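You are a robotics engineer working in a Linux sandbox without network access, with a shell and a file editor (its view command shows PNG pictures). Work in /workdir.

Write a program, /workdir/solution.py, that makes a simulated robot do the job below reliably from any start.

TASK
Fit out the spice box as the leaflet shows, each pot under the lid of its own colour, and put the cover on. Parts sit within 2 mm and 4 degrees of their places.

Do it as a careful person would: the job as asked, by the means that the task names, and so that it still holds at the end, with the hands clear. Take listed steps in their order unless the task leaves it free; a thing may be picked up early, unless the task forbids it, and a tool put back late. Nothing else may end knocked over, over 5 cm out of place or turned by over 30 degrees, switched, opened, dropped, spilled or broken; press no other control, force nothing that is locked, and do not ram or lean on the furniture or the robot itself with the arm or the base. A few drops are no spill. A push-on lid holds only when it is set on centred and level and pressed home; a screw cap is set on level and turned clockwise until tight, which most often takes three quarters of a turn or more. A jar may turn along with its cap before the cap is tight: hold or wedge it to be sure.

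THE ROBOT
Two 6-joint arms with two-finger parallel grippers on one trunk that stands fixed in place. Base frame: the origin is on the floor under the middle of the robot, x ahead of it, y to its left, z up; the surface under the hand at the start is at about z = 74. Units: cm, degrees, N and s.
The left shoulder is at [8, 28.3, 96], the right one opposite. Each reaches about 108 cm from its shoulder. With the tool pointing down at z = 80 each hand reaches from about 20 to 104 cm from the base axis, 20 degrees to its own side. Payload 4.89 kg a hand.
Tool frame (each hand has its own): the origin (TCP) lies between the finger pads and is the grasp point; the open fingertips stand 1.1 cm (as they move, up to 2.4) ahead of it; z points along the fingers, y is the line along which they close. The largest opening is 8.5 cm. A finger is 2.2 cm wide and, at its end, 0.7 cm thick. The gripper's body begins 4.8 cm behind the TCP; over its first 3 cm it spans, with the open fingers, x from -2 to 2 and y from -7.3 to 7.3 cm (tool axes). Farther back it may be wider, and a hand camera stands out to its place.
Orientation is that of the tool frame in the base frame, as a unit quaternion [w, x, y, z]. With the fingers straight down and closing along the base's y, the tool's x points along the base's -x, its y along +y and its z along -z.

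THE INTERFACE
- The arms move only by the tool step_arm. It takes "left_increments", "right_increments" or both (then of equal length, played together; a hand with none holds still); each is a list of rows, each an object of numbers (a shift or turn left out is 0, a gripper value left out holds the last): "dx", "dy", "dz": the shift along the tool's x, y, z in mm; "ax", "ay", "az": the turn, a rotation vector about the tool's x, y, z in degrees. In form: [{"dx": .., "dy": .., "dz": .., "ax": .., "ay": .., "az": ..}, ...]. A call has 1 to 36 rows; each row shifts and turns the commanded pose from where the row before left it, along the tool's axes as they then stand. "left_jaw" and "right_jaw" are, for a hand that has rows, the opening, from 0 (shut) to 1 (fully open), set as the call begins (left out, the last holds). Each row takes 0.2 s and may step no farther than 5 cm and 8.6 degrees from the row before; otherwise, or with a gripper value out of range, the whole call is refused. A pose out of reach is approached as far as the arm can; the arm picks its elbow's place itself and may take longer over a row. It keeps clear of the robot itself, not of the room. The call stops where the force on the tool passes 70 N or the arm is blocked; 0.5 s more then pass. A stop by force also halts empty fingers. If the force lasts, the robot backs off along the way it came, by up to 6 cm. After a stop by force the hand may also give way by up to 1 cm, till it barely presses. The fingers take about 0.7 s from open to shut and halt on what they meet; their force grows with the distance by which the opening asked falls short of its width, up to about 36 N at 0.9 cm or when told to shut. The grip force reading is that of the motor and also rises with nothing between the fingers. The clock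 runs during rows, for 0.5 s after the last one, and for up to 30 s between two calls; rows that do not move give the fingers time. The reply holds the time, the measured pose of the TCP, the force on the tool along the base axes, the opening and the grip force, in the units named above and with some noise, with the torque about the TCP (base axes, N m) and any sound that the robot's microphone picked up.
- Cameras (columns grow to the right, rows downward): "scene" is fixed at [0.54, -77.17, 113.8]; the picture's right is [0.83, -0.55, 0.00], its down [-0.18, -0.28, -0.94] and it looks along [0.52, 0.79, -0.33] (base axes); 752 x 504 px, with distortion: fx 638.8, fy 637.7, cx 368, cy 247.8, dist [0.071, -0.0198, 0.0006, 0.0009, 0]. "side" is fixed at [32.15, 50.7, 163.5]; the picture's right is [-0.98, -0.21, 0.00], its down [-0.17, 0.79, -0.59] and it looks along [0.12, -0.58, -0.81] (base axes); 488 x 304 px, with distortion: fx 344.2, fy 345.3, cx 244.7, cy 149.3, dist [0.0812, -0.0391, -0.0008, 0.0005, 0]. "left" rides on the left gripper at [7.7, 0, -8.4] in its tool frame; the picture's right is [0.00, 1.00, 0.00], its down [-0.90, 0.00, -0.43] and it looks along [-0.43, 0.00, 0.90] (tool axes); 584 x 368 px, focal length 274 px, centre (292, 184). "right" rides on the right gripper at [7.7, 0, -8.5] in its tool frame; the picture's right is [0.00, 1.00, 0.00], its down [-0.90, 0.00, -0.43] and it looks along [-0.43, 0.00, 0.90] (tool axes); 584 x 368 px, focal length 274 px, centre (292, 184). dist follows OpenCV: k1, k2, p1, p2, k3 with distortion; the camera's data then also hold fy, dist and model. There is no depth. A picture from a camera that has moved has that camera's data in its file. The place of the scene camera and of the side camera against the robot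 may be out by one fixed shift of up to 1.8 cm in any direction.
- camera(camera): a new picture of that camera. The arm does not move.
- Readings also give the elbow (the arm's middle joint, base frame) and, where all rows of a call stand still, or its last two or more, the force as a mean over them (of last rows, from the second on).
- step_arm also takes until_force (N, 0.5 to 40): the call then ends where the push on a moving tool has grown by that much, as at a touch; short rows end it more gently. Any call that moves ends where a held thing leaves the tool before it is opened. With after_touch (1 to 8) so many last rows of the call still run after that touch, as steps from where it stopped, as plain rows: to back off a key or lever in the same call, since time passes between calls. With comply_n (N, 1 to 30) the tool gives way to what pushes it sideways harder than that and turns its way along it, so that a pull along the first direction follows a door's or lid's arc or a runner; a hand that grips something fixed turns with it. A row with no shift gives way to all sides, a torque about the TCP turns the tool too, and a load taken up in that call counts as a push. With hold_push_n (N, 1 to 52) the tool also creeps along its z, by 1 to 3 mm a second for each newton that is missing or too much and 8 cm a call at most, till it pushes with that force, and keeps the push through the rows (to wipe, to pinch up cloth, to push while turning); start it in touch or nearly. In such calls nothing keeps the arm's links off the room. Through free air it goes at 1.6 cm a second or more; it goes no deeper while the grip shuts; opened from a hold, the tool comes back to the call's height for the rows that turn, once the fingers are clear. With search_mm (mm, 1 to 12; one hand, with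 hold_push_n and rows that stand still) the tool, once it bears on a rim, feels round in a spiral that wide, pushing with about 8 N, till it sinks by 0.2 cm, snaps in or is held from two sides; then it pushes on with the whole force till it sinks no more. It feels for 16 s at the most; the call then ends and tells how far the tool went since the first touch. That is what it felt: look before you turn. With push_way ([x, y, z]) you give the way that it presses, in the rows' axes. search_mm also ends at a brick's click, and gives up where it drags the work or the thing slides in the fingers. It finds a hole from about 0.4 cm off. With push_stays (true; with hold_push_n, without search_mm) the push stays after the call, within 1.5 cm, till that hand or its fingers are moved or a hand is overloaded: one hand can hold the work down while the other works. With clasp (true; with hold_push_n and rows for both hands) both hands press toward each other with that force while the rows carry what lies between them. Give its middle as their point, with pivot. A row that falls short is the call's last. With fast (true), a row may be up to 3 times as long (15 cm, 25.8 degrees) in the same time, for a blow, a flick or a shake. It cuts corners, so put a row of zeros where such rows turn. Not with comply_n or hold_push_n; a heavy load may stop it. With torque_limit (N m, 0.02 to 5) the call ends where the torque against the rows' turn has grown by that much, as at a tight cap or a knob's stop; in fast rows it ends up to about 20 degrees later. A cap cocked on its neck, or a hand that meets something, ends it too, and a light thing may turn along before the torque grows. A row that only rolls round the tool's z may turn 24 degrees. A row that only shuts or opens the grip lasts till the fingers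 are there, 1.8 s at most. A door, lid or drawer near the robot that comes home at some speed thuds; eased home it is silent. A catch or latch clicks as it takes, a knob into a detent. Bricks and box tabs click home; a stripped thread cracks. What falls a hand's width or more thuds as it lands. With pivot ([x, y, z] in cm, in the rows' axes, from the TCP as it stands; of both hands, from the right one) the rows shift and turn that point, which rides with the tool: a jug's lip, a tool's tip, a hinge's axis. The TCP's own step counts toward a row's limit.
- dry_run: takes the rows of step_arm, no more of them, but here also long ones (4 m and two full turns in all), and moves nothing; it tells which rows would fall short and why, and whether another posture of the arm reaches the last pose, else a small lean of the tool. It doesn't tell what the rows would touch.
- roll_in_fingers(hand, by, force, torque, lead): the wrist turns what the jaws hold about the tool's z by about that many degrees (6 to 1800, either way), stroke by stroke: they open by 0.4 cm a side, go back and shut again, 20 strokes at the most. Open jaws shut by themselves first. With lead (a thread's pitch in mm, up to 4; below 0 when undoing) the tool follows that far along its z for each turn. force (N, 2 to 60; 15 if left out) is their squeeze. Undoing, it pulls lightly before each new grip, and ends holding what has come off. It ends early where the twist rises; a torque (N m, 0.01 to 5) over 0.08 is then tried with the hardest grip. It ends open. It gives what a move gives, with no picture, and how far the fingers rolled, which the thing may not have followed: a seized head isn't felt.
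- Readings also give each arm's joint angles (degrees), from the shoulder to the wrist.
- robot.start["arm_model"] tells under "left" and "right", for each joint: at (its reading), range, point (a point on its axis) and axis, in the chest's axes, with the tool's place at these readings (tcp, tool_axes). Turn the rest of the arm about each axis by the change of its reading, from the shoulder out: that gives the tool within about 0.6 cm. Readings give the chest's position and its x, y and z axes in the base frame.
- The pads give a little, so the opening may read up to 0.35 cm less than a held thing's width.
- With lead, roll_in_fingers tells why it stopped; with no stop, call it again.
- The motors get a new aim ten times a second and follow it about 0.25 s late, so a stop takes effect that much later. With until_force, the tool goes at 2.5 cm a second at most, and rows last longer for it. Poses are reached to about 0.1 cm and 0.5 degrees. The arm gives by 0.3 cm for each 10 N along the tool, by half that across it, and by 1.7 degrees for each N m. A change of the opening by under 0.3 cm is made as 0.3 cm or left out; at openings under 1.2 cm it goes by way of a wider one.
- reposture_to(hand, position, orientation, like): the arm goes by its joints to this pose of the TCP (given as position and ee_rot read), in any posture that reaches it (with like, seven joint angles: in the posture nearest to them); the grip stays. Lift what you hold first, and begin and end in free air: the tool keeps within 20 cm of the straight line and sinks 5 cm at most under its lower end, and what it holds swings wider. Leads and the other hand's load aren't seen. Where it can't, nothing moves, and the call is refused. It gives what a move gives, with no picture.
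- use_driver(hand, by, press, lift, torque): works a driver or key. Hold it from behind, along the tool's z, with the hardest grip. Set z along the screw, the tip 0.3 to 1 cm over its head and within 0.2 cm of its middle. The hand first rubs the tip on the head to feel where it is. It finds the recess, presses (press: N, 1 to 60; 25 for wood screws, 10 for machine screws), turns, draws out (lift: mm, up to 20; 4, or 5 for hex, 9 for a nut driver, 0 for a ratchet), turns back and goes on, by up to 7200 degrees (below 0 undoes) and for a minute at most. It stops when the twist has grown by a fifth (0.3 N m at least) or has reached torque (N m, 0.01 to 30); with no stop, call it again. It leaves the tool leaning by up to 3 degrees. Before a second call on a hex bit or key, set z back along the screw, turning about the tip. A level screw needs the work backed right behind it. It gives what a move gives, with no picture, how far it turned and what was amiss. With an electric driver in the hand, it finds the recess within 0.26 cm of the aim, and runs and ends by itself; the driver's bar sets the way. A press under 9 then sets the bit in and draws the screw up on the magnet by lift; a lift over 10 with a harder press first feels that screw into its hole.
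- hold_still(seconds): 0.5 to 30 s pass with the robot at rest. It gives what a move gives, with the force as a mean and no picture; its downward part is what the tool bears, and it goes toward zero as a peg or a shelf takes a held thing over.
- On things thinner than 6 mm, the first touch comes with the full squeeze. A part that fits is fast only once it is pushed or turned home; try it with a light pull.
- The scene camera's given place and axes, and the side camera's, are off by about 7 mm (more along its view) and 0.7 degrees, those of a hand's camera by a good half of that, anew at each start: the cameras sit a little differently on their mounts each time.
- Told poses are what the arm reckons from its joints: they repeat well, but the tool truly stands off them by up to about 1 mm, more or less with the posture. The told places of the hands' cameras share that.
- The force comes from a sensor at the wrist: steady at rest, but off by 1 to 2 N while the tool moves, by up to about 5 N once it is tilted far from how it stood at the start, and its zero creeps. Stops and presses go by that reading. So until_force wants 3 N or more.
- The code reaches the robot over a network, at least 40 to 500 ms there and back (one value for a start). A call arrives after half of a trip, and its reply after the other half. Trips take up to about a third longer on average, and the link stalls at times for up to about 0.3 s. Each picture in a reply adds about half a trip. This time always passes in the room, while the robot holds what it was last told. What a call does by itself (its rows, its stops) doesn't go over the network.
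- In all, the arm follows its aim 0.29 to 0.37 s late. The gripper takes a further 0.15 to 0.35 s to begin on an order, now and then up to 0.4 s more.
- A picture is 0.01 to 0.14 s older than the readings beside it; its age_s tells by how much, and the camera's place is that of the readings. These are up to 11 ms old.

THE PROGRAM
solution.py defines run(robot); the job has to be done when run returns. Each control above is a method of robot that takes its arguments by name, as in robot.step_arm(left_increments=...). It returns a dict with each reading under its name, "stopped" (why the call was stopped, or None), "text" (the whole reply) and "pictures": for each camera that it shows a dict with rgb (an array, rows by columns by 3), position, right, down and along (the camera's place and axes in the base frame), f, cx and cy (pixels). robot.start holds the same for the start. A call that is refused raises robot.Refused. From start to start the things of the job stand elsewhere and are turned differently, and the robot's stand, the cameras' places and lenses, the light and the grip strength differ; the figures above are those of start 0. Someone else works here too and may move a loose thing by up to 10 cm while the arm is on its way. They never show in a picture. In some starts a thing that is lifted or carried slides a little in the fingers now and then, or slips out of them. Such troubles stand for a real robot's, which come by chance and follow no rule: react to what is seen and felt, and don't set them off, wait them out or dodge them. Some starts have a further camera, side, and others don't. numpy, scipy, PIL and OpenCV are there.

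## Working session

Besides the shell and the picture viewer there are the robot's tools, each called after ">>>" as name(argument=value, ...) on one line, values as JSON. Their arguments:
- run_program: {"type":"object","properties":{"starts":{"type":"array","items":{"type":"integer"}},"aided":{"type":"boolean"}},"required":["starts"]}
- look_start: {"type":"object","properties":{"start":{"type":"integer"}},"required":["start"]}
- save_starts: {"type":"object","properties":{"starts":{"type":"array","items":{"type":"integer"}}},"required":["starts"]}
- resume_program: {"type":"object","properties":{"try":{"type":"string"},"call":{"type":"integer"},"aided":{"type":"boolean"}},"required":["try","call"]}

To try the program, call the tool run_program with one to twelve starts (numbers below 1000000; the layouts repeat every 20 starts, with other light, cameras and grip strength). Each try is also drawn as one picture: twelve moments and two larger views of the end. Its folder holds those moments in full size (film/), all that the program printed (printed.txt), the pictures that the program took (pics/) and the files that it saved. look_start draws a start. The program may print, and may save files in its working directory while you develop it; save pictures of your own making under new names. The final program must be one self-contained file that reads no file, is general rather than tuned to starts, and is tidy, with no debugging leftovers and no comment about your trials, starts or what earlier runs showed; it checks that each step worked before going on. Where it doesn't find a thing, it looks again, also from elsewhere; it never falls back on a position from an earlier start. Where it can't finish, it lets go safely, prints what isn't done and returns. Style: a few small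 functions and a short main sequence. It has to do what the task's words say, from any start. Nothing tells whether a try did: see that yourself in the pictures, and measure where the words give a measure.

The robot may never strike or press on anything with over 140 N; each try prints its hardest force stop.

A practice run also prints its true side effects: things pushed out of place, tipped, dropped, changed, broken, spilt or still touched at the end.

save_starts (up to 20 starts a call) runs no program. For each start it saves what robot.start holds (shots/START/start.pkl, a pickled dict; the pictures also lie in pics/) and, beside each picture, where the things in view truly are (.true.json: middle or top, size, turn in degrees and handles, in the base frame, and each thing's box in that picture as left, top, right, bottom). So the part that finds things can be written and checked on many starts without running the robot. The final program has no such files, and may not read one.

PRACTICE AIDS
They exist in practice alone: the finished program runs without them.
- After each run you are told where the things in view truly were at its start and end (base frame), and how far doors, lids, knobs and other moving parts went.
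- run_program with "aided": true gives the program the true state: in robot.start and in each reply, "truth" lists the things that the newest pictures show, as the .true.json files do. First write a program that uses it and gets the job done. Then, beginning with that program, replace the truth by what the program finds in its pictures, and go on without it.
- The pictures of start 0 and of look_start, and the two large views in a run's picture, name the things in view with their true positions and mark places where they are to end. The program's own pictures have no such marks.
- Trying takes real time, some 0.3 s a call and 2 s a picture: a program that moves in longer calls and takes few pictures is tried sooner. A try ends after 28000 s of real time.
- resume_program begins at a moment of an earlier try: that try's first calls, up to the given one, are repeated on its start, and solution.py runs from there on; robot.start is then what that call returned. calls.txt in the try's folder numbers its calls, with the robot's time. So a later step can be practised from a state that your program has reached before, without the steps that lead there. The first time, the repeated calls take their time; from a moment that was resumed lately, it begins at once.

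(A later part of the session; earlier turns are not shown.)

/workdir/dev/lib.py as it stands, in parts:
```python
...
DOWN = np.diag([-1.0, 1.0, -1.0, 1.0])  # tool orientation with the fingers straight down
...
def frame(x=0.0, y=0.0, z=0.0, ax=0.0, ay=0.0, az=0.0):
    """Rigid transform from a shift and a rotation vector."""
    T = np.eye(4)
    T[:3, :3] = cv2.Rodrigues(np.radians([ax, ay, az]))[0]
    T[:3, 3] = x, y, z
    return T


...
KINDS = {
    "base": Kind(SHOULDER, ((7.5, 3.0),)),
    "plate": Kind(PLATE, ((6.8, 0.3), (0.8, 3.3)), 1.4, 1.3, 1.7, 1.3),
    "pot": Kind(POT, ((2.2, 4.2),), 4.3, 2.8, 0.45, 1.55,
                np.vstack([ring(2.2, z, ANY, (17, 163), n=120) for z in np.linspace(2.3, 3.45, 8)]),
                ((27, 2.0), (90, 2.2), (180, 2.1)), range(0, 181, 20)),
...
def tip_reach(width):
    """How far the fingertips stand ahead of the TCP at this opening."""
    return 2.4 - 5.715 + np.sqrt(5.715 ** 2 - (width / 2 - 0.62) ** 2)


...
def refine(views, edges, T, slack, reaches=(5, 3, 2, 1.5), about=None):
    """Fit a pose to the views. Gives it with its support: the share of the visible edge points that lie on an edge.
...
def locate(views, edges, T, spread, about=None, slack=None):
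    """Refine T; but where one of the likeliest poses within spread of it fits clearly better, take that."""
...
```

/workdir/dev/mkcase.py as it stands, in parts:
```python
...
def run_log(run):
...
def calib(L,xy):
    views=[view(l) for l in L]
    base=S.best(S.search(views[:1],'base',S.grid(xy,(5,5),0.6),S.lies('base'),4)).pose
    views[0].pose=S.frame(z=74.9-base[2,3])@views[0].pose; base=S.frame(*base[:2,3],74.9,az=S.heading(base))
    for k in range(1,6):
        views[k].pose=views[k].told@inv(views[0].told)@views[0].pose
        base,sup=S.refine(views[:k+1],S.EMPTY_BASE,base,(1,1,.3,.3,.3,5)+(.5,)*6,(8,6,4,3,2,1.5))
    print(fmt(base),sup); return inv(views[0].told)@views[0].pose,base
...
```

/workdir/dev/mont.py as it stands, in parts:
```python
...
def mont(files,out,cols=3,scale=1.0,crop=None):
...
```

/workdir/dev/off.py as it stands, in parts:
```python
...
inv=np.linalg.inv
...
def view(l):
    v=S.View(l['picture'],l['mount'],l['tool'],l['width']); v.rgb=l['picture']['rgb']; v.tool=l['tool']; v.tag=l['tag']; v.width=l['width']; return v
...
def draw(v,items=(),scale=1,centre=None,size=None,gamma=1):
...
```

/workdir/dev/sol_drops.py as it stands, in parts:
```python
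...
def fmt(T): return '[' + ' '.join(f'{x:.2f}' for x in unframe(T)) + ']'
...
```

View /workdir/pics/at.png

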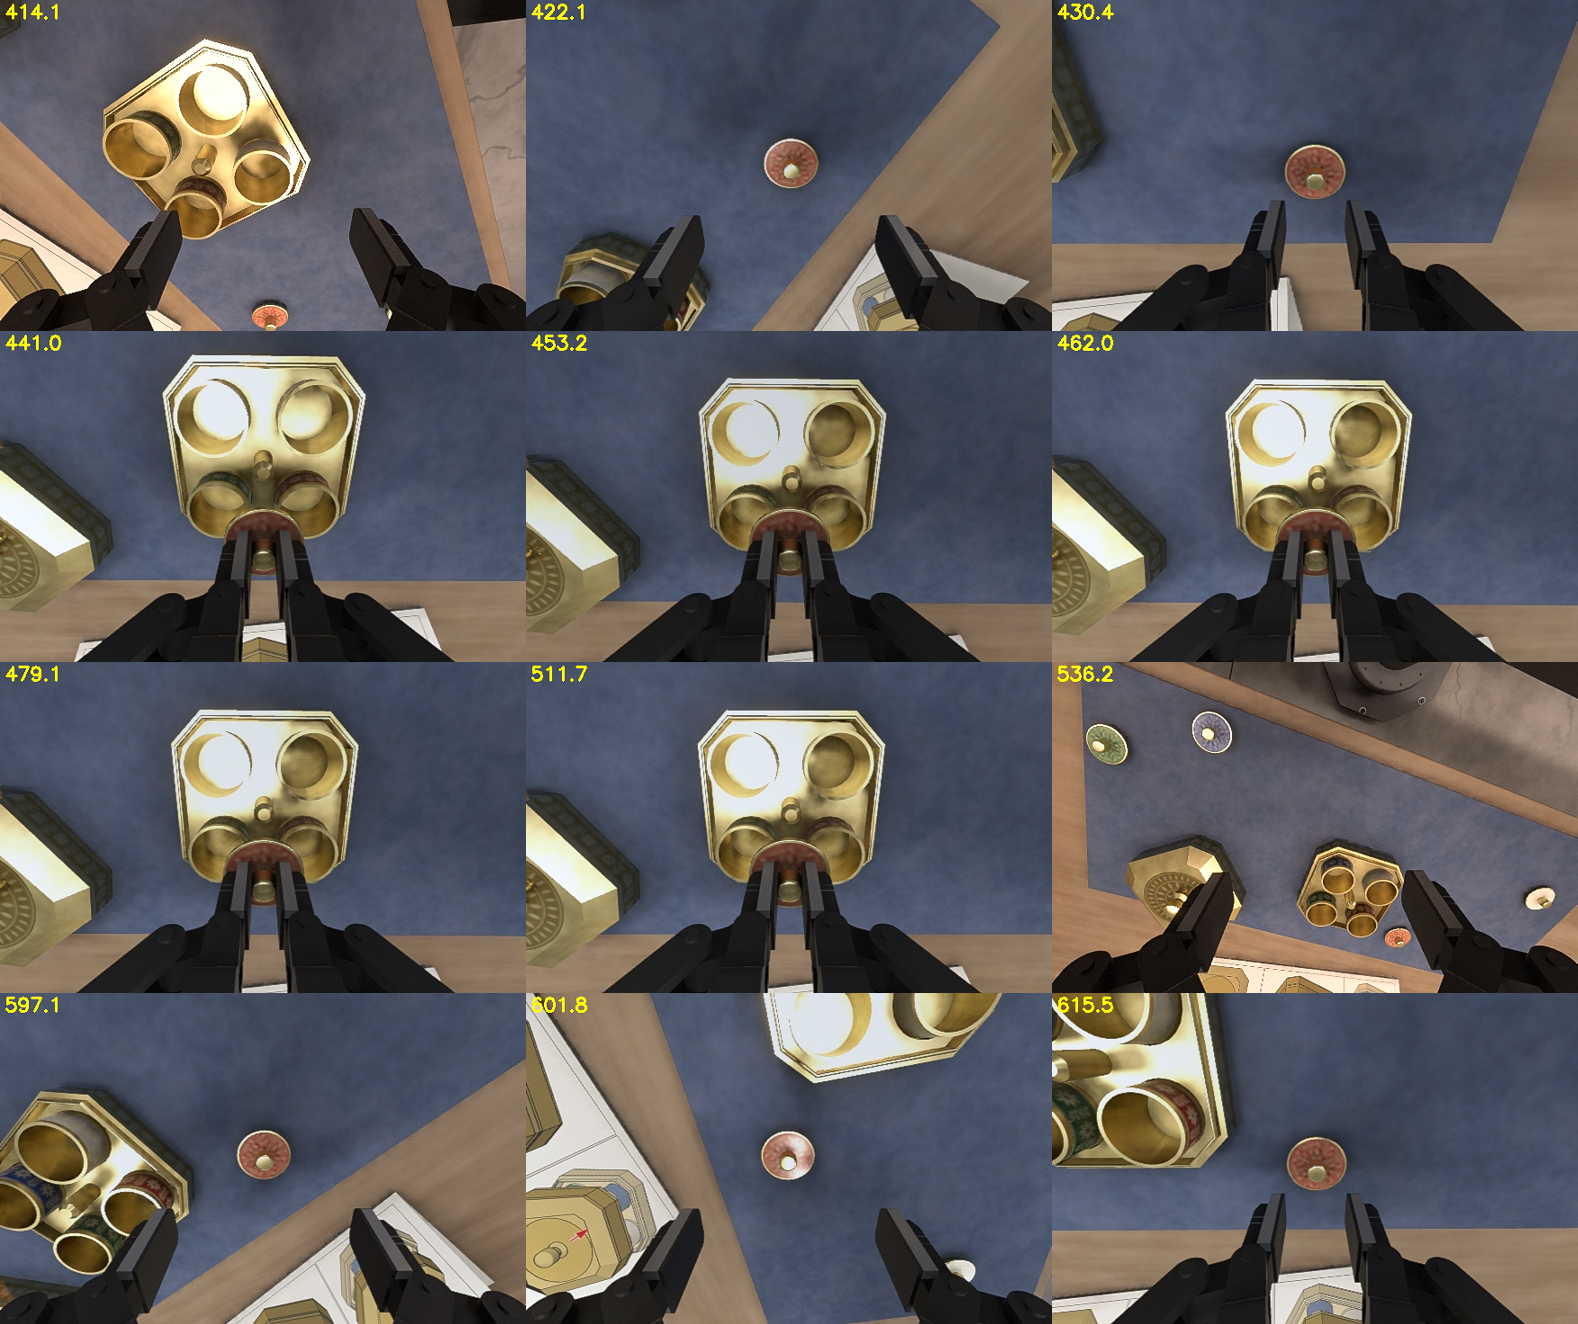

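```bash
cd /workdir/dev; cat > s5.py <<'E'
from mkcase import *
L=run_log('033_start103')
cal={'right':calib(L[1:7],(48.5,-5)),'left':calib(L[8:14],(48.5,-5))}
for l in L: l['mount']=cal[l['side']][0]
H=[l for l in L if 440<l['t']<512]
kind=S.KINDS['lid']
hold=inv(S.frame(z=1.25)@S.DOWN@S.frame(z=-S.tip_reach(1.4)))
ims=[]
for l in H:
    l['width']=1.4; v=view(l); tool=l['tool']
    pads=tool@S.frame(z=S.tip_reach(1.4)-0.6)
    plain=S.refine([v],kind.edges,tool@hold,(0.02, 0.1, 0.1, 0.5, 2, 3),about=pads)
    T,sup=S.locate([v],kind.edges,tool@hold,(0.04, 0.06, 0.3, 1, 8, 4),pads,(0.02, 0.1, 0.1, 0.5, 2, 3))
    print(l['t'],tool[:3,3],'plain',fmt(inv(pads)@plain[0]@inv(tool@hold)@pads),round(plain[1],2),'chosen',fmt(inv(pads)@T@inv(tool@hold)@pads),round(sup,2))
    if len(ims)<4: ims+=[draw(v,(),5,np.array([292,220]),130),draw(v,[(kind.edges,T),(kind.edges,tool@hold)],5,np.array([292,220]),130)]
mont(ims,'../pics/edge.png',2)
pickle.dump(H,open('H103.pkl','wb'))
E
python3 s5.py
```

```text
[48.47 -5.12 75.03 0.06 0.10 0.30] 0.9019073569482289
[48.43 -5.15 74.71 -0.20 -0.21 0.58] 0.8726027397260274
441.0 [50.94 -5.27 86.1 ] plain [-0.01 -0.08 -0.08 0.01 0.58 -0.00] 0.29 chosen [-0.05 0.13 -0.48 0.26 1.70 -3.13] 0.6
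453.2 [50.92 -5.41 86.15] plain [-0.00 -0.05 -0.05 0.01 0.35 -0.00] 0.31 chosen [-0.05 0.13 -0.47 0.30 0.42 -3.04] 0.6
462.0 [50.98 -5.41 86.14] plain [-0.00 -0.05 -0.04 0.00 0.49 -0.00] 0.3 chosen [-0.00 0.03 -0.48 0.06 -0.66 -7.61] 0.63
470.7 [51.01 -5.35 86.13] plain [-0.00 -0.04 -0.05 0.01 0.45 -0.00] 0.33 chosen [0.00 0.04 -0.48 0.02 -0.62 -7.62] 0.6
479.1 [50.97 -5.29 86.08] plain [-0.00 -0.04 -0.03 -0.00 -0.04 0.00] 0.27 chosen [-0.05 0.12 -0.47 0.23 1.66 -3.12] 0.53
488.8 [50.94 -5.38 86.12] plain [-0.00 -0.04 -0.05 -0.00 0.20 0.00] 0.39 chosen [-0.04 0.12 -0.48 0.27 0.49 -3.10] 0.6
499.7 [50.98 -5.49 86.08] plain [-0.00 -0.04 -0.04 0.00 0.11 -0.00] 0.36 chosen [-0.04 0.13 -0.48 0.27 0.51 -3.09] 0.6
511.7 [50.97 -5.38 86.12] plain [-0.00 -0.03 -0.04 -0.00 0.19 0.00] 0.36 chosen [-0.01 0.04 -0.49 -0.01 0.46 -7.61] 0.6
```

View /workdir/pics/edge.png

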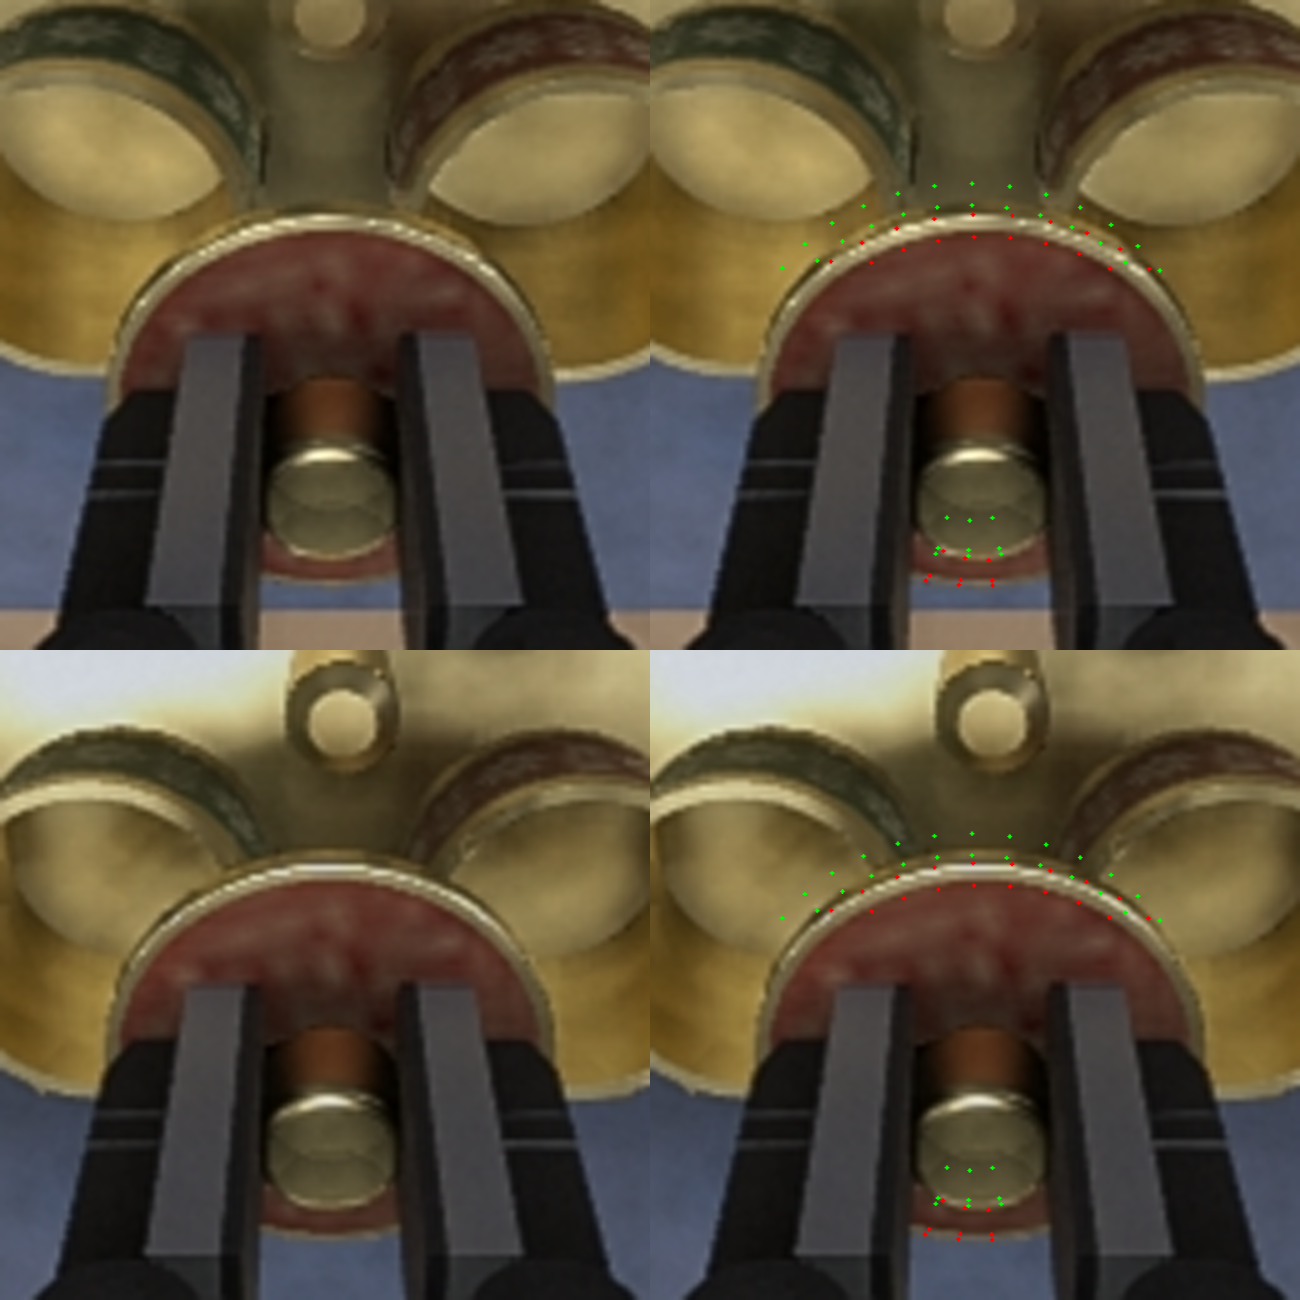

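```bash
cd /workdir; md5sum solution.py dev/final_v9.py; wc -l solution.py; sed -n 1,430p solution.py
```

```text
933a9981fe47e0e25b1eab5c1d31b1b5  solution.py
933a9981fe47e0e25b1eab5c1d31b1b5  dev/final_v9.py
849 solution.py
"""Fits out the spice box: well plate, four pots, their lids, the cover.

Parts are found by fitting their outlines to the pictures of the hand cameras. Poses are 4 x 4 transforms in the
base frame, in cm and degrees; a part's origin is the middle of its foot.
"""
import functools
from collections import Counter
from contextlib import suppress
from dataclasses import dataclass, replace
from itertools import cycle

import cv2
import numpy as np
from numpy.linalg import inv, norm
from scipy.optimize import linear_sum_assignment
from scipy.spatial.transform import Rotation

DOWN = np.diag([-1.0, 1.0, -1.0, 1.0])  # tool orientation with the fingers straight down
LENS, GAZE = np.array([7.7, 0.0, -8.45]), np.array([-0.43, 0.0, 0.903])  # hand camera, in the tool frame
UP = np.array([0.0, 0.0, 1.0])
ANY, LIGHTER, DARKER, ONTO_BRASS, OFF_BRASS = 0, 1, -1, 2, -2  # kinds of contrast across an edge
SURE = 0.6  # support that needs no second look
BOARD_TOP = 74.9
CARRY_HEIGHT = BOARD_TOP + 8  # of a carried part's foot
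TRAVEL_HEIGHT = BOARD_TOP + 12  # of an empty hand
LEAFLET = 17.7  # how near behind the board's middle the foot of the leaflet may stand
FINGER_ROOM = 1.8  # how much wider than a part the fingers open to take it
PITCH_RANGE = -35, 65  # how far the hand can lean close to the board, camera down and camera up
WELLS = {"red": (3.1, 3.1), "green": (3.1, -3.1), "blue": (-3.1, -3.1), "white": (-3.1, 3.1)}
TINTS = {"pot": {"red": (0.45, -0.2, 0.55, 0), "green": (-0.2, -0.3, -0.4, -0.15),
                 "blue": (-0.05, 0.2, -0.2, 0.5), "white": (0.04, -0.1, 0, 0)},
         "lid": {"red": (0.42, -0.22, 0.2, -0.05), "green": (-0.14, -0.33, -0.12, -0.1),
                 "blue": (-0.06, 0.2, -0.07, 0.15), "white": (0.04, -0.1, 0, 0)}}
STEPS = [("plate", None)] + [(kind, colour) for kind in ("pot", "lid") for colour in WELLS] + [("cover", None)]


class Mishap(Exception):
    """A step did not go as it should."""


# ---------------------------------------------------------------- geometry and part models

def frame(x=0.0, y=0.0, z=0.0, ax=0.0, ay=0.0, az=0.0):
    """Rigid transform from a shift and a rotation vector."""
    T = np.eye(4)
    T[:3, :3] = cv2.Rodrigues(np.radians([ax, ay, az]))[0]
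    T[:3, 3] = x, y, z
    return T


def unframe(T):
    return np.r_[T[:3, 3], Rotation.from_matrix(T[:3, :3]).as_rotvec(degrees=True)]


def transform(T, points):
    return points @ np.swapaxes(T[..., :3, :3], -1, -2) + T[..., None, :3, 3]


def heading(T):
    return np.degrees(np.arctan2(-T[0, 1], T[1, 1]))


def apart(A, B):
    return norm(A[:2, 3] - B[:2, 3])


def raised(T, height):
    return frame(z=max(0.0, height - T[2, 3])) @ T


def edge_points(points, outward, along, contrast, shown):
    """Rows of: point, outward direction, direction of the edge, up, contrast, range of sight angles that show it.

    Sight angles count from up towards outward. The contrast tells what the picture does on the way outward.
    """
    columns = points, outward, along, np.cross(outward, along), np.tile([contrast, *shown], (len(points), 1))
    return np.hstack(columns).astype(np.float32)


def spokes(n):
    angle = np.arange(n) * 2 * np.pi / n
    return np.c_[np.cos(angle), np.sin(angle), np.zeros(n)]


def ring(radius, z, contrast=ANY, shown=(-85, 85), at=(0, 0), n=40):
    return edge_points(spokes(n) * radius + [*at, z], spokes(n), np.cross(UP, spokes(n)), contrast, shown)


def flanks(radius, heights):
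    """The two sides of a cylinder: lines all round it, each shown only to a sight that grazes it."""
    return np.vstack([edge_points(spokes(24) * radius + z * UP, spokes(24), np.tile(way * UP, (24, 1)), ANY, (-7.5, 7.5))
                      for z in heights for way in (-1, 1)])


def octagon(half, z, contrast=ANY, shown=(-85, 85)):
    """Square with cut corners."""
    corner = half + 1.2
    side = corner * 2 ** 0.5 - half
    points, outward = [], []
    for k in range(8):
        reach, length, n = (corner, (half - side) / 2 ** 0.5, 4) if k % 2 else (half, side, 12)
        R = frame(az=45 * k)[:3, :3]
        points += [R @ (reach, 0.9 * s * length, z) for s in np.linspace(-1, 1, 2 * n + 1)[1::2]]
        outward += [R[:, 0]] * n
    return edge_points(points, outward, np.cross(UP, outward), contrast, shown)


@dataclass
class Kind:
    edges: np.ndarray  # the first ones are its main rim
    bodies: tuple  # radius and height of the cylinders that it fills
    grip: float = 0  # width where it is held
    tip: float = 0  # height of the fingertips there
    seat: float = 0  # height over the base's foot when fitted
    depth: float = 0  # way from the mouth of its place down to the seat
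    paint: np.ndarray = None  # coloured points; only the round parts have them
    tipped: tuple = ()  # the other ways in which they can lie: tilt, and height of the middle
    tilts: range = range(0, 41, 10)  # those that it can have on other parts

    def __post_init__(self):
        self.radius, self.middle = self.bodies[0][0], self.bodies[0][1] / 2


SHOULDER = octagon(6.63, 2.38, DARKER, (-29, 85))
EMPTY_BASE = np.vstack([SHOULDER, octagon(5.61, 0.45, DARKER, (-85, -8.5)), octagon(6.0, 1.7, DARKER, (-85, -17))])
PLATE = np.vstack([octagon(5.94, 0.3, DARKER)] + [ring(2.24, 0.3, LIGHTER, at=well, n=32) for well in WELLS.values()])
POT = np.vstack([ring(2.22, 4.2, DARKER, (-55, 55)), ring(1.98, 4.2, LIGHTER, (-80, 80)), ring(2.17, 4.2, ANY, (90, 166)),
                 ring(2.2, 3.8, OFF_BRASS, (40, 140)), ring(2.2, 2.05, ONTO_BRASS, (14, 160)), ring(2.14, 0.04, ANY, (14, 262)),
                 flanks(2.2, (0.6, 1.5, 2.5, 3.4))])
LID = np.vstack([ring(2.2, 0.87, DARKER), ring(2.03, 0.97, ONTO_BRASS, (-70, 85)), ring(0.68, 2.08, ANY, (-85, 6), n=20),
                 ring(2.2, 0.6, ANY, (110, 200)), ring(1.92, 0, ANY, (110, 260))])
COVER = np.vstack([octagon(6.61, 3.2, ANY, (-45, 85)), octagon(4.82, 4.6), ring(4.6, 4.6, LIGHTER, n=56)])
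KINDS = {
    "base": Kind(SHOULDER, ((7.5, 3.0),)),
    "plate": Kind(PLATE, ((6.8, 0.3), (0.8, 3.3)), 1.4, 1.3, 1.7, 1.3),
    "pot": Kind(POT, ((2.2, 4.2),), 4.3, 2.8, 0.45, 1.55,
                np.vstack([ring(2.2, z, ANY, (17, 163), n=120) for z in np.linspace(2.3, 3.45, 8)]),
                ((27, 2.0), (90, 2.2), (180, 2.1)), range(0, 181, 20)),
    "lid": Kind(LID, ((2.2, 1.0), (0.7, 2.2)), 1.4, 1.25, 4.03, 0.6,
                np.vstack([ring(r, 1.0, ANY, (angle, 85), n=80) for r, angle in ((1.1, -17), (1.4, -29), (1.7, -39))]),
                ((21, 0.5), (142, 1.5))),
    "cover": Kind(COVER, ((7.5, 4.6), (1.1, 7.0)), 2.2, 5.0, 2.33, 0.6),
}


@dataclass(eq=False)
class Part:
    name: str
    pose: np.ndarray
    support: float = 0
    tint: np.ndarray = None
    crossed: bool = False  # out of reach for the hand on its own side

    @property
    def kind(self):
        return KINDS[self.name]

    @property
    def middle(self):
        return self.pose @ frame(z=self.kind.middle)

    @property
    def upright(self):
        return self.pose[2, 2] > 0.55

    def touches(self, spots, radius):
        return norm(spots[:, :2] - self.middle[:2, 3], axis=1) < self.kind.radius + radius

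    def overlaps(self, other):
        return apart(self.middle, other.middle) < 0.85 * (self.kind.radius + other.kind.radius)

    def coincides(self, other):
        return self.name == other.name and norm((self.middle - other.middle)[:3, 3]) < 0.8 * self.kind.radius


def best(parts):
    return max(parts, key=lambda part: part.support)


def tip_reach(width):
    """How far the fingertips stand ahead of the TCP at this opening."""
    return 2.4 - 5.715 + np.sqrt(5.715 ** 2 - (width / 2 - 0.62) ** 2)


def finger_corners(width, side):
    return np.array([(x, side * (width / 2 + y), tip_reach(width) + z) for x in (-1.3, 1.3)
                     for y, z in ((-0.3, 0.3), (1.0, 0.3), (-0.3, -5), (3.0, -5))])


# ---------------------------------------------------------------- seeing

class View:
    """A hand camera's picture, with its pose and a mask of what the fingers leave free."""

    def __init__(self, picture, mount, tool, width):
        self.image = cv2.GaussianBlur(picture["rgb"].astype(np.float32), (0, 0), 0.6)
        self.focal, self.centre = float(picture["f"]), np.float32([picture["cx"], picture["cy"]]) - 0.5
        self.told = frame(*picture["position"])
        self.told[:3, :3] = Rotation.from_matrix(np.c_[picture["right"], picture["down"], picture["along"]]).as_matrix()
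        self.pose = self.told @ mount
        self.free = np.pad(np.ones(np.subtract(self.image.shape[:2], 4), np.uint8), 2)
        for side in (-1, 1):
            self.hide(transform(tool, finger_corners(width, side)))

    def hide(self, points):
        cv2.fillConvexPoly(self.free, cv2.convexHull(self.project(points).astype(np.int32)), 0)

    def pixels(self, local):
        return local[..., :2] / np.maximum(local[..., 2:], 0.1) * self.focal + self.centre

    def project(self, points, pose=None):
        return self.pixels(transform(inv(self.pose if pose is None else pose), points))

    def grain(self):
        """Direction of the edge near each pixel, as a doubled angle whose length tells how clear it is."""
        gx, gy = (cv2.Sobel(self.image, -1, *order, scale=1 / 8) for order in ((1, 0), (0, 1)))
        tensor = np.dstack([(gx * gx - gy * gy).mean(2), (2 * gx * gy).mean(2), (gx * gx + gy * gy).mean(2)])
        tensor = cv2.GaussianBlur(tensor, (0, 0), 1.5)
        return tensor[..., :2] / (tensor[..., 2:] + 9)

    def clutter(self, points):
        """How many edges there are around the points."""
        return sample(cv2.blur(norm(self.grain, axis=2) * self.free, (25, 25)), self.project(points))


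def sample(image, pixels):
    values = cv2.remap(image, pixels.astype(np.float32).reshape(-1, *pixels.shape[-2:]), None, cv2.INTER_LINEAR)
    return values.reshape(pixels.shape[:-1] + image.shape[2:])


def shown(edges, eye):
    """Which edge points face an eye, or each of a stack of eyes, given in the part's frame."""
    out, up = (eye @ way.T - (edges[:, :3] * way).sum(1) for way in (edges[:, 3:6], edges[:, 9:12]))
    return (np.degrees(np.arctan2(out, up)) - edges[:, 13]) % 360 < edges[:, 14] - edges[:, 13]


def outline(view, edges, T):
    """Pixels, outward normals and visibility of edge points, for one pose or a stack of poses."""
    local = (inv(view.pose) @ T).astype(np.float32)
    pixels = view.pixels(transform(local, edges[:, :3]))
    along = view.pixels(transform(local, edges[:, :3] + 0.02 * edges[:, 6:9])) - pixels
    normal = along[..., ::-1] * np.float32([-1, 1]) / (np.hypot(along[..., :1], along[..., 1:]) + 1e-9)
    return pixels, normal, shown(edges, inv(local)[..., :3, 3]) & (sample(view.free, pixels) > 0)


def match(view, edges, T, reach):
    """For each edge point, the clearest edge of the picture within reach pixels along its normal."""
    pixels, normal, seen = outline(view, edges, T)
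    steps = np.arange(-reach - 1.0, reach + 1.01, 0.25)
    profile = sample(view.image, pixels[:, None] + steps[:, None] * normal[:, None])
    change, steps, contrast = profile[:, 4:] - profile[:, :-4], steps[2:-2], edges[:, 12:13]
    if T[2, 2] < 0.96:  # brass is only sure to be bright while it faces up
        contrast = np.where(abs(contrast) == LIGHTER, ANY, contrast)
    lighter, yellower = np.maximum(np.sign(contrast) * [change.mean(2), change @ (1, 1, -2)], 0)
    strength = np.where(contrast == ANY, np.sqrt((change ** 2).mean(2)), np.hypot(lighter, yellower * (abs(contrast) == ONTO_BRASS)))
    at = (strength * np.exp(-0.5 * (steps / reach) ** 2)).argmax(1)
    peak = strength[np.arange(len(at)), at]
    weight = np.clip(strength - 0.6 * peak[:, None], 0, None) * (abs(steps - steps[at, None]) < 1.3)
    offset = (weight * steps).sum(1) / (weight.sum(1) + 1e-9)
    return pixels + offset[:, None] * normal, normal, seen & (peak > 4) & (abs(offset) < reach), seen, offset


def refine(views, edges, T, slack, reaches=(5, 3, 2, 1.5), about=None):
    """Fit a pose to the views. Gives it with its support: the share of the visible edge points that lie on an edge.

    slack tells how far it may shift and turn along the axes of `about`; six more slacks also fit the camera's mount.
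    """
    slack, cameras, about = np.array(slack, float), [view.pose for view in views], T if about is None else about
    x, rest = np.zeros(len(slack)), inv(about) @ T

    def pose(x):
        return about @ frame(*x[:6]) @ rest

    def errors(x):
        points, mount = transform(pose(x), edges[:, :3]), frame(*x[6:])
        return np.concatenate([((view.project(points, camera @ mount) - edge) * normal).sum(1)[found]
                               for view, camera, (edge, normal, found, _, _) in zip(views, cameras, matches)])

    for reach in reaches:
        matches = [match(view, edges, pose(x), reach) for view in views]
        e, step = errors(x), np.zeros(len(x))
        J = np.array([errors(x + d) - e for d in np.eye(len(x)) * 1e-3]).T * 1e3
        for _ in range(8):
            w = 1 / (1 + ((e + J @ step) / max(0.4, reach / 5)) ** 2)
            step = -np.linalg.solve((J.T * w) @ J + np.diag(slack ** -2), (J.T * w) @ e + x / slack ** 2)
        x += step
        for view, camera in zip(views, cameras):
            view.pose = camera @ frame(*x[6:])
    _, _, found, seen, offset = map(np.concatenate, zip(*(match(view, edges, pose(x), 2.5) for view in views)))
    return pose(x), (found & (abs(offset) < 1)).sum() / max(seen.sum(), 0.3 * shown(edges, UP * 20).sum())


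def likeness(views, edges, poses):
    """A quick score for each of many poses: how well the edges in the pictures run along the outline."""
    total, count = np.zeros((2, len(poses)))
    for view in views:
        within = np.flatnonzero((abs(view.project(poses[:, :3, 3]) / view.centre - 1) < 1.2).all(1))
        for start in range(0, len(within), 1000):
            some = within[start:start + 1000]
            pixels, normal, seen = outline(view, edges, poses[some])
            (c, s), (x, y) = np.moveaxis(sample(view.grain, pixels), -1, 0), np.moveaxis(normal, -1, 0)
            total[some] += ((c * (x * x - y * y) + s * 2 * x * y) * seen).sum(1)
            count[some] += seen.sum(1)
    return total / (count + 0.5 * shown(edges, 20 * UP).sum())


def locate(views, edges, T, spread, about=None, slack=None):
    """Refine T; but where one of the likeliest poses within spread of it fits clearly better, take that."""
    about, slack = T if about is None else about, spread if slack is None else slack
    shifts = np.random.default_rng(0).normal(size=(2000, 6)) * spread
    near = about @ np.array([frame(*shift) for shift in shifts]) @ inv(about) @ T
    likeliest = near[np.argsort(-likeness(views, edges[::1 + len(edges) // 100], near))[:4]]
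    plain = refine(views, edges, T, slack, about=about)
    other = max((refine(views, edges, start, spread, about=about) for start in likeliest), key=lambda fit: fit[1])
    return other if 0.8 * other[1] > plain[1] else plain


def grid(centre, reach, step, level=0.0):
    """Spots at a level over the board, within reach (x, y) of centre."""
    xs, ys = (np.arange(c - r, c + r, step) for c, r in zip(centre, reach))
    return np.array([(x, y, BOARD_TOP - 0.2 + level) for x in xs for y in ys])


def lies(name, tilt=0, height=None):
    """Poses of a part's middle over a spot, at one tilt: leaning every way, and turned every way that shows."""
    kind = KINDS[name]
    turns = [0] if kind.tipped else range(-40, 50, 10)
    ways = np.linspace(0, 360, 1 + int(24 * np.sin(np.radians(tilt))), endpoint=False)
    return np.array([frame(z=height or kind.middle, az=way) @ frame(ay=tilt) @ frame(az=turn - way) for way in ways for turn in turns])


def measure(views, part, spread):
    """The part as it shows in the views, near its pose; one that has tipped over may also lie the other way round."""
    kind, fits = part.kind, []
    for guess in [part.pose] if part.upright else [part.pose, part.middle @ frame(z=kind.middle, ay=180)]:
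        T, support = locate(views, kind.edges, guess, spread, guess @ frame(z=kind.edges[0, 2]))
        fit = Part(part.name, T, support, tint(views, kind, T))
        if T[2, 2] < -0.6:  # an underside has few edges and is easily matched by chance
            fit.support *= 0.8
        elif part.name == "lid" and (fit.tint is None or fit.tint[1] < -0.58):  # mere lines, or the brass mouth of a pot
            fit.support = 0
        fits.append(fit)
    return best(fits)


def search(views, name, spots, lies, most):
    """The likeliest parts of one kind that have any of these lies on any of the spots."""
    kind, found = KINDS[name], []
    lean = 16 if kind.tipped else 0.3 if name == "base" else 3
    middles, poses = (spots[:, None] + lies[:, :3, 3]).reshape(-1, 3), np.tile(lies @ frame(z=-kind.middle), (len(spots), 1, 1))
    poses[:, :3, 3] += np.repeat(spots, len(lies), 0)
    scores = likeness(views, kind.edges[::1 + len(kind.edges) // 70], poses)
    for _ in range(most):
        i = scores.argmax()
        scores[norm(middles - middles[i], axis=1) < 1.6] = -1
        part = measure(views, Part(name, poses[i]), (0.4, 0.4, 0.5, lean, lean, 3))
        part.support *= abs(part.pose[:3, 2] @ poses[i, :3, 2]) > 0.78 and abs(part.middle[2, 3] - middles[i, 2]) < 1.5
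        found.append(part)
    return found


def search_tipped(views, name, spots, most):
    """The likeliest parts that lean or have tipped over, on those of the spots that are not bare."""
    spots = spots[np.argsort(-np.max([view.clutter(spots + UP) for view in views], 0))[:1500]]
    return [part for tilt, height in KINDS[name].tipped for part in search(views, name, spots, lies(name, tilt, height), most)]


def tint(views, kind, T):
    """Colour of a pot's band or a lid's top, where enough of it shows, as log r/g and log b/g taken in two ways.

    First of the darker spots, which have no glare; then of the ground against its white pattern, where the light cancels out.
    """
    if kind.paint is None:
        return None
    pairs = []
    for view in views:
        pixels, _, seen = outline(view, kind.paint, T)
        spots = np.log(sample(view.image, pixels) + 4)
        pairs.append(np.stack([spots, np.roll(spots, 3, 0)])[:, seen & np.roll(seen, 3)])
    spots, beside = np.hstack(pairs)
    if len(spots) < 60:
        return None
    dark = np.median(spots[spots.sum(1) <= np.quantile(spots.sum(1), 0.35)], 0)
    ground = 5 * ((spots - beside) * np.sign((beside - spots).sum(1, keepdims=True))).mean(0)
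    return np.r_[dark[::2] - dark[1], ground[::2] - ground[1]]


# ---------------------------------------------------------------- moving

class Arm:
    def __init__(self, robot, side):
        self.robot, self.side, self.sign, self.reply = robot, side, 1 if side == "left" else -1, robot.start
        self.aim = self.pose  # the commanded pose
        self.mount = np.eye(4)  # the camera's true pose against its told one
        self.base = None  # the box's base as this hand measures it
        self.part = self.hold = self.grip = None  # what it carries, that part's pose in the tool frame, the opening on it

    @property
    def holds(self):
        return self.part is not None and self.width > self.grip - 0.3

    @property
    def width(self):
        return self.reply[f"{self.side}_width"]

    @property
    def pose(self):
        T = frame(*self.reply[f"{self.side}_position"])
        T[:3, :3] = Rotation.from_quat(np.roll(self.reply[f"{self.side}_ee_rot"], -1)).as_matrix()
        return T

    def rows(self, goals, stride, swing=8):
        rows, at = [], self.aim
        for goal in goals:
            shift, turn = goal[:3, 3] - at[:3, 3], unframe(inv(at) @ goal)[3:]
            n = int(np.ceil(max(norm(shift) / stride, norm(turn) / swing) - 1e-6))
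            for i in range(n):
                local = (at @ frame(0, 0, 0, *turn * i / n))[:3, :3].T @ shift
                rows.append(dict(zip(("dx", "dy", "dz", "ax", "ay", "az"), map(float, np.r_[local * 10, turn] / n))))
            at = goal
        return rows

    def reaches(self, *goals):
        reply = self.robot.dry_run(**{f"{self.side}_increments": self.rows(goals, 10, 20)})
        return f"{self.side} hand would fall short" not in reply

    def near(self, goal):
        miss = unframe(inv(goal) @ self.pose)
        return norm(miss[:3]) < 0.35 and norm(miss[3:]) < 1
```

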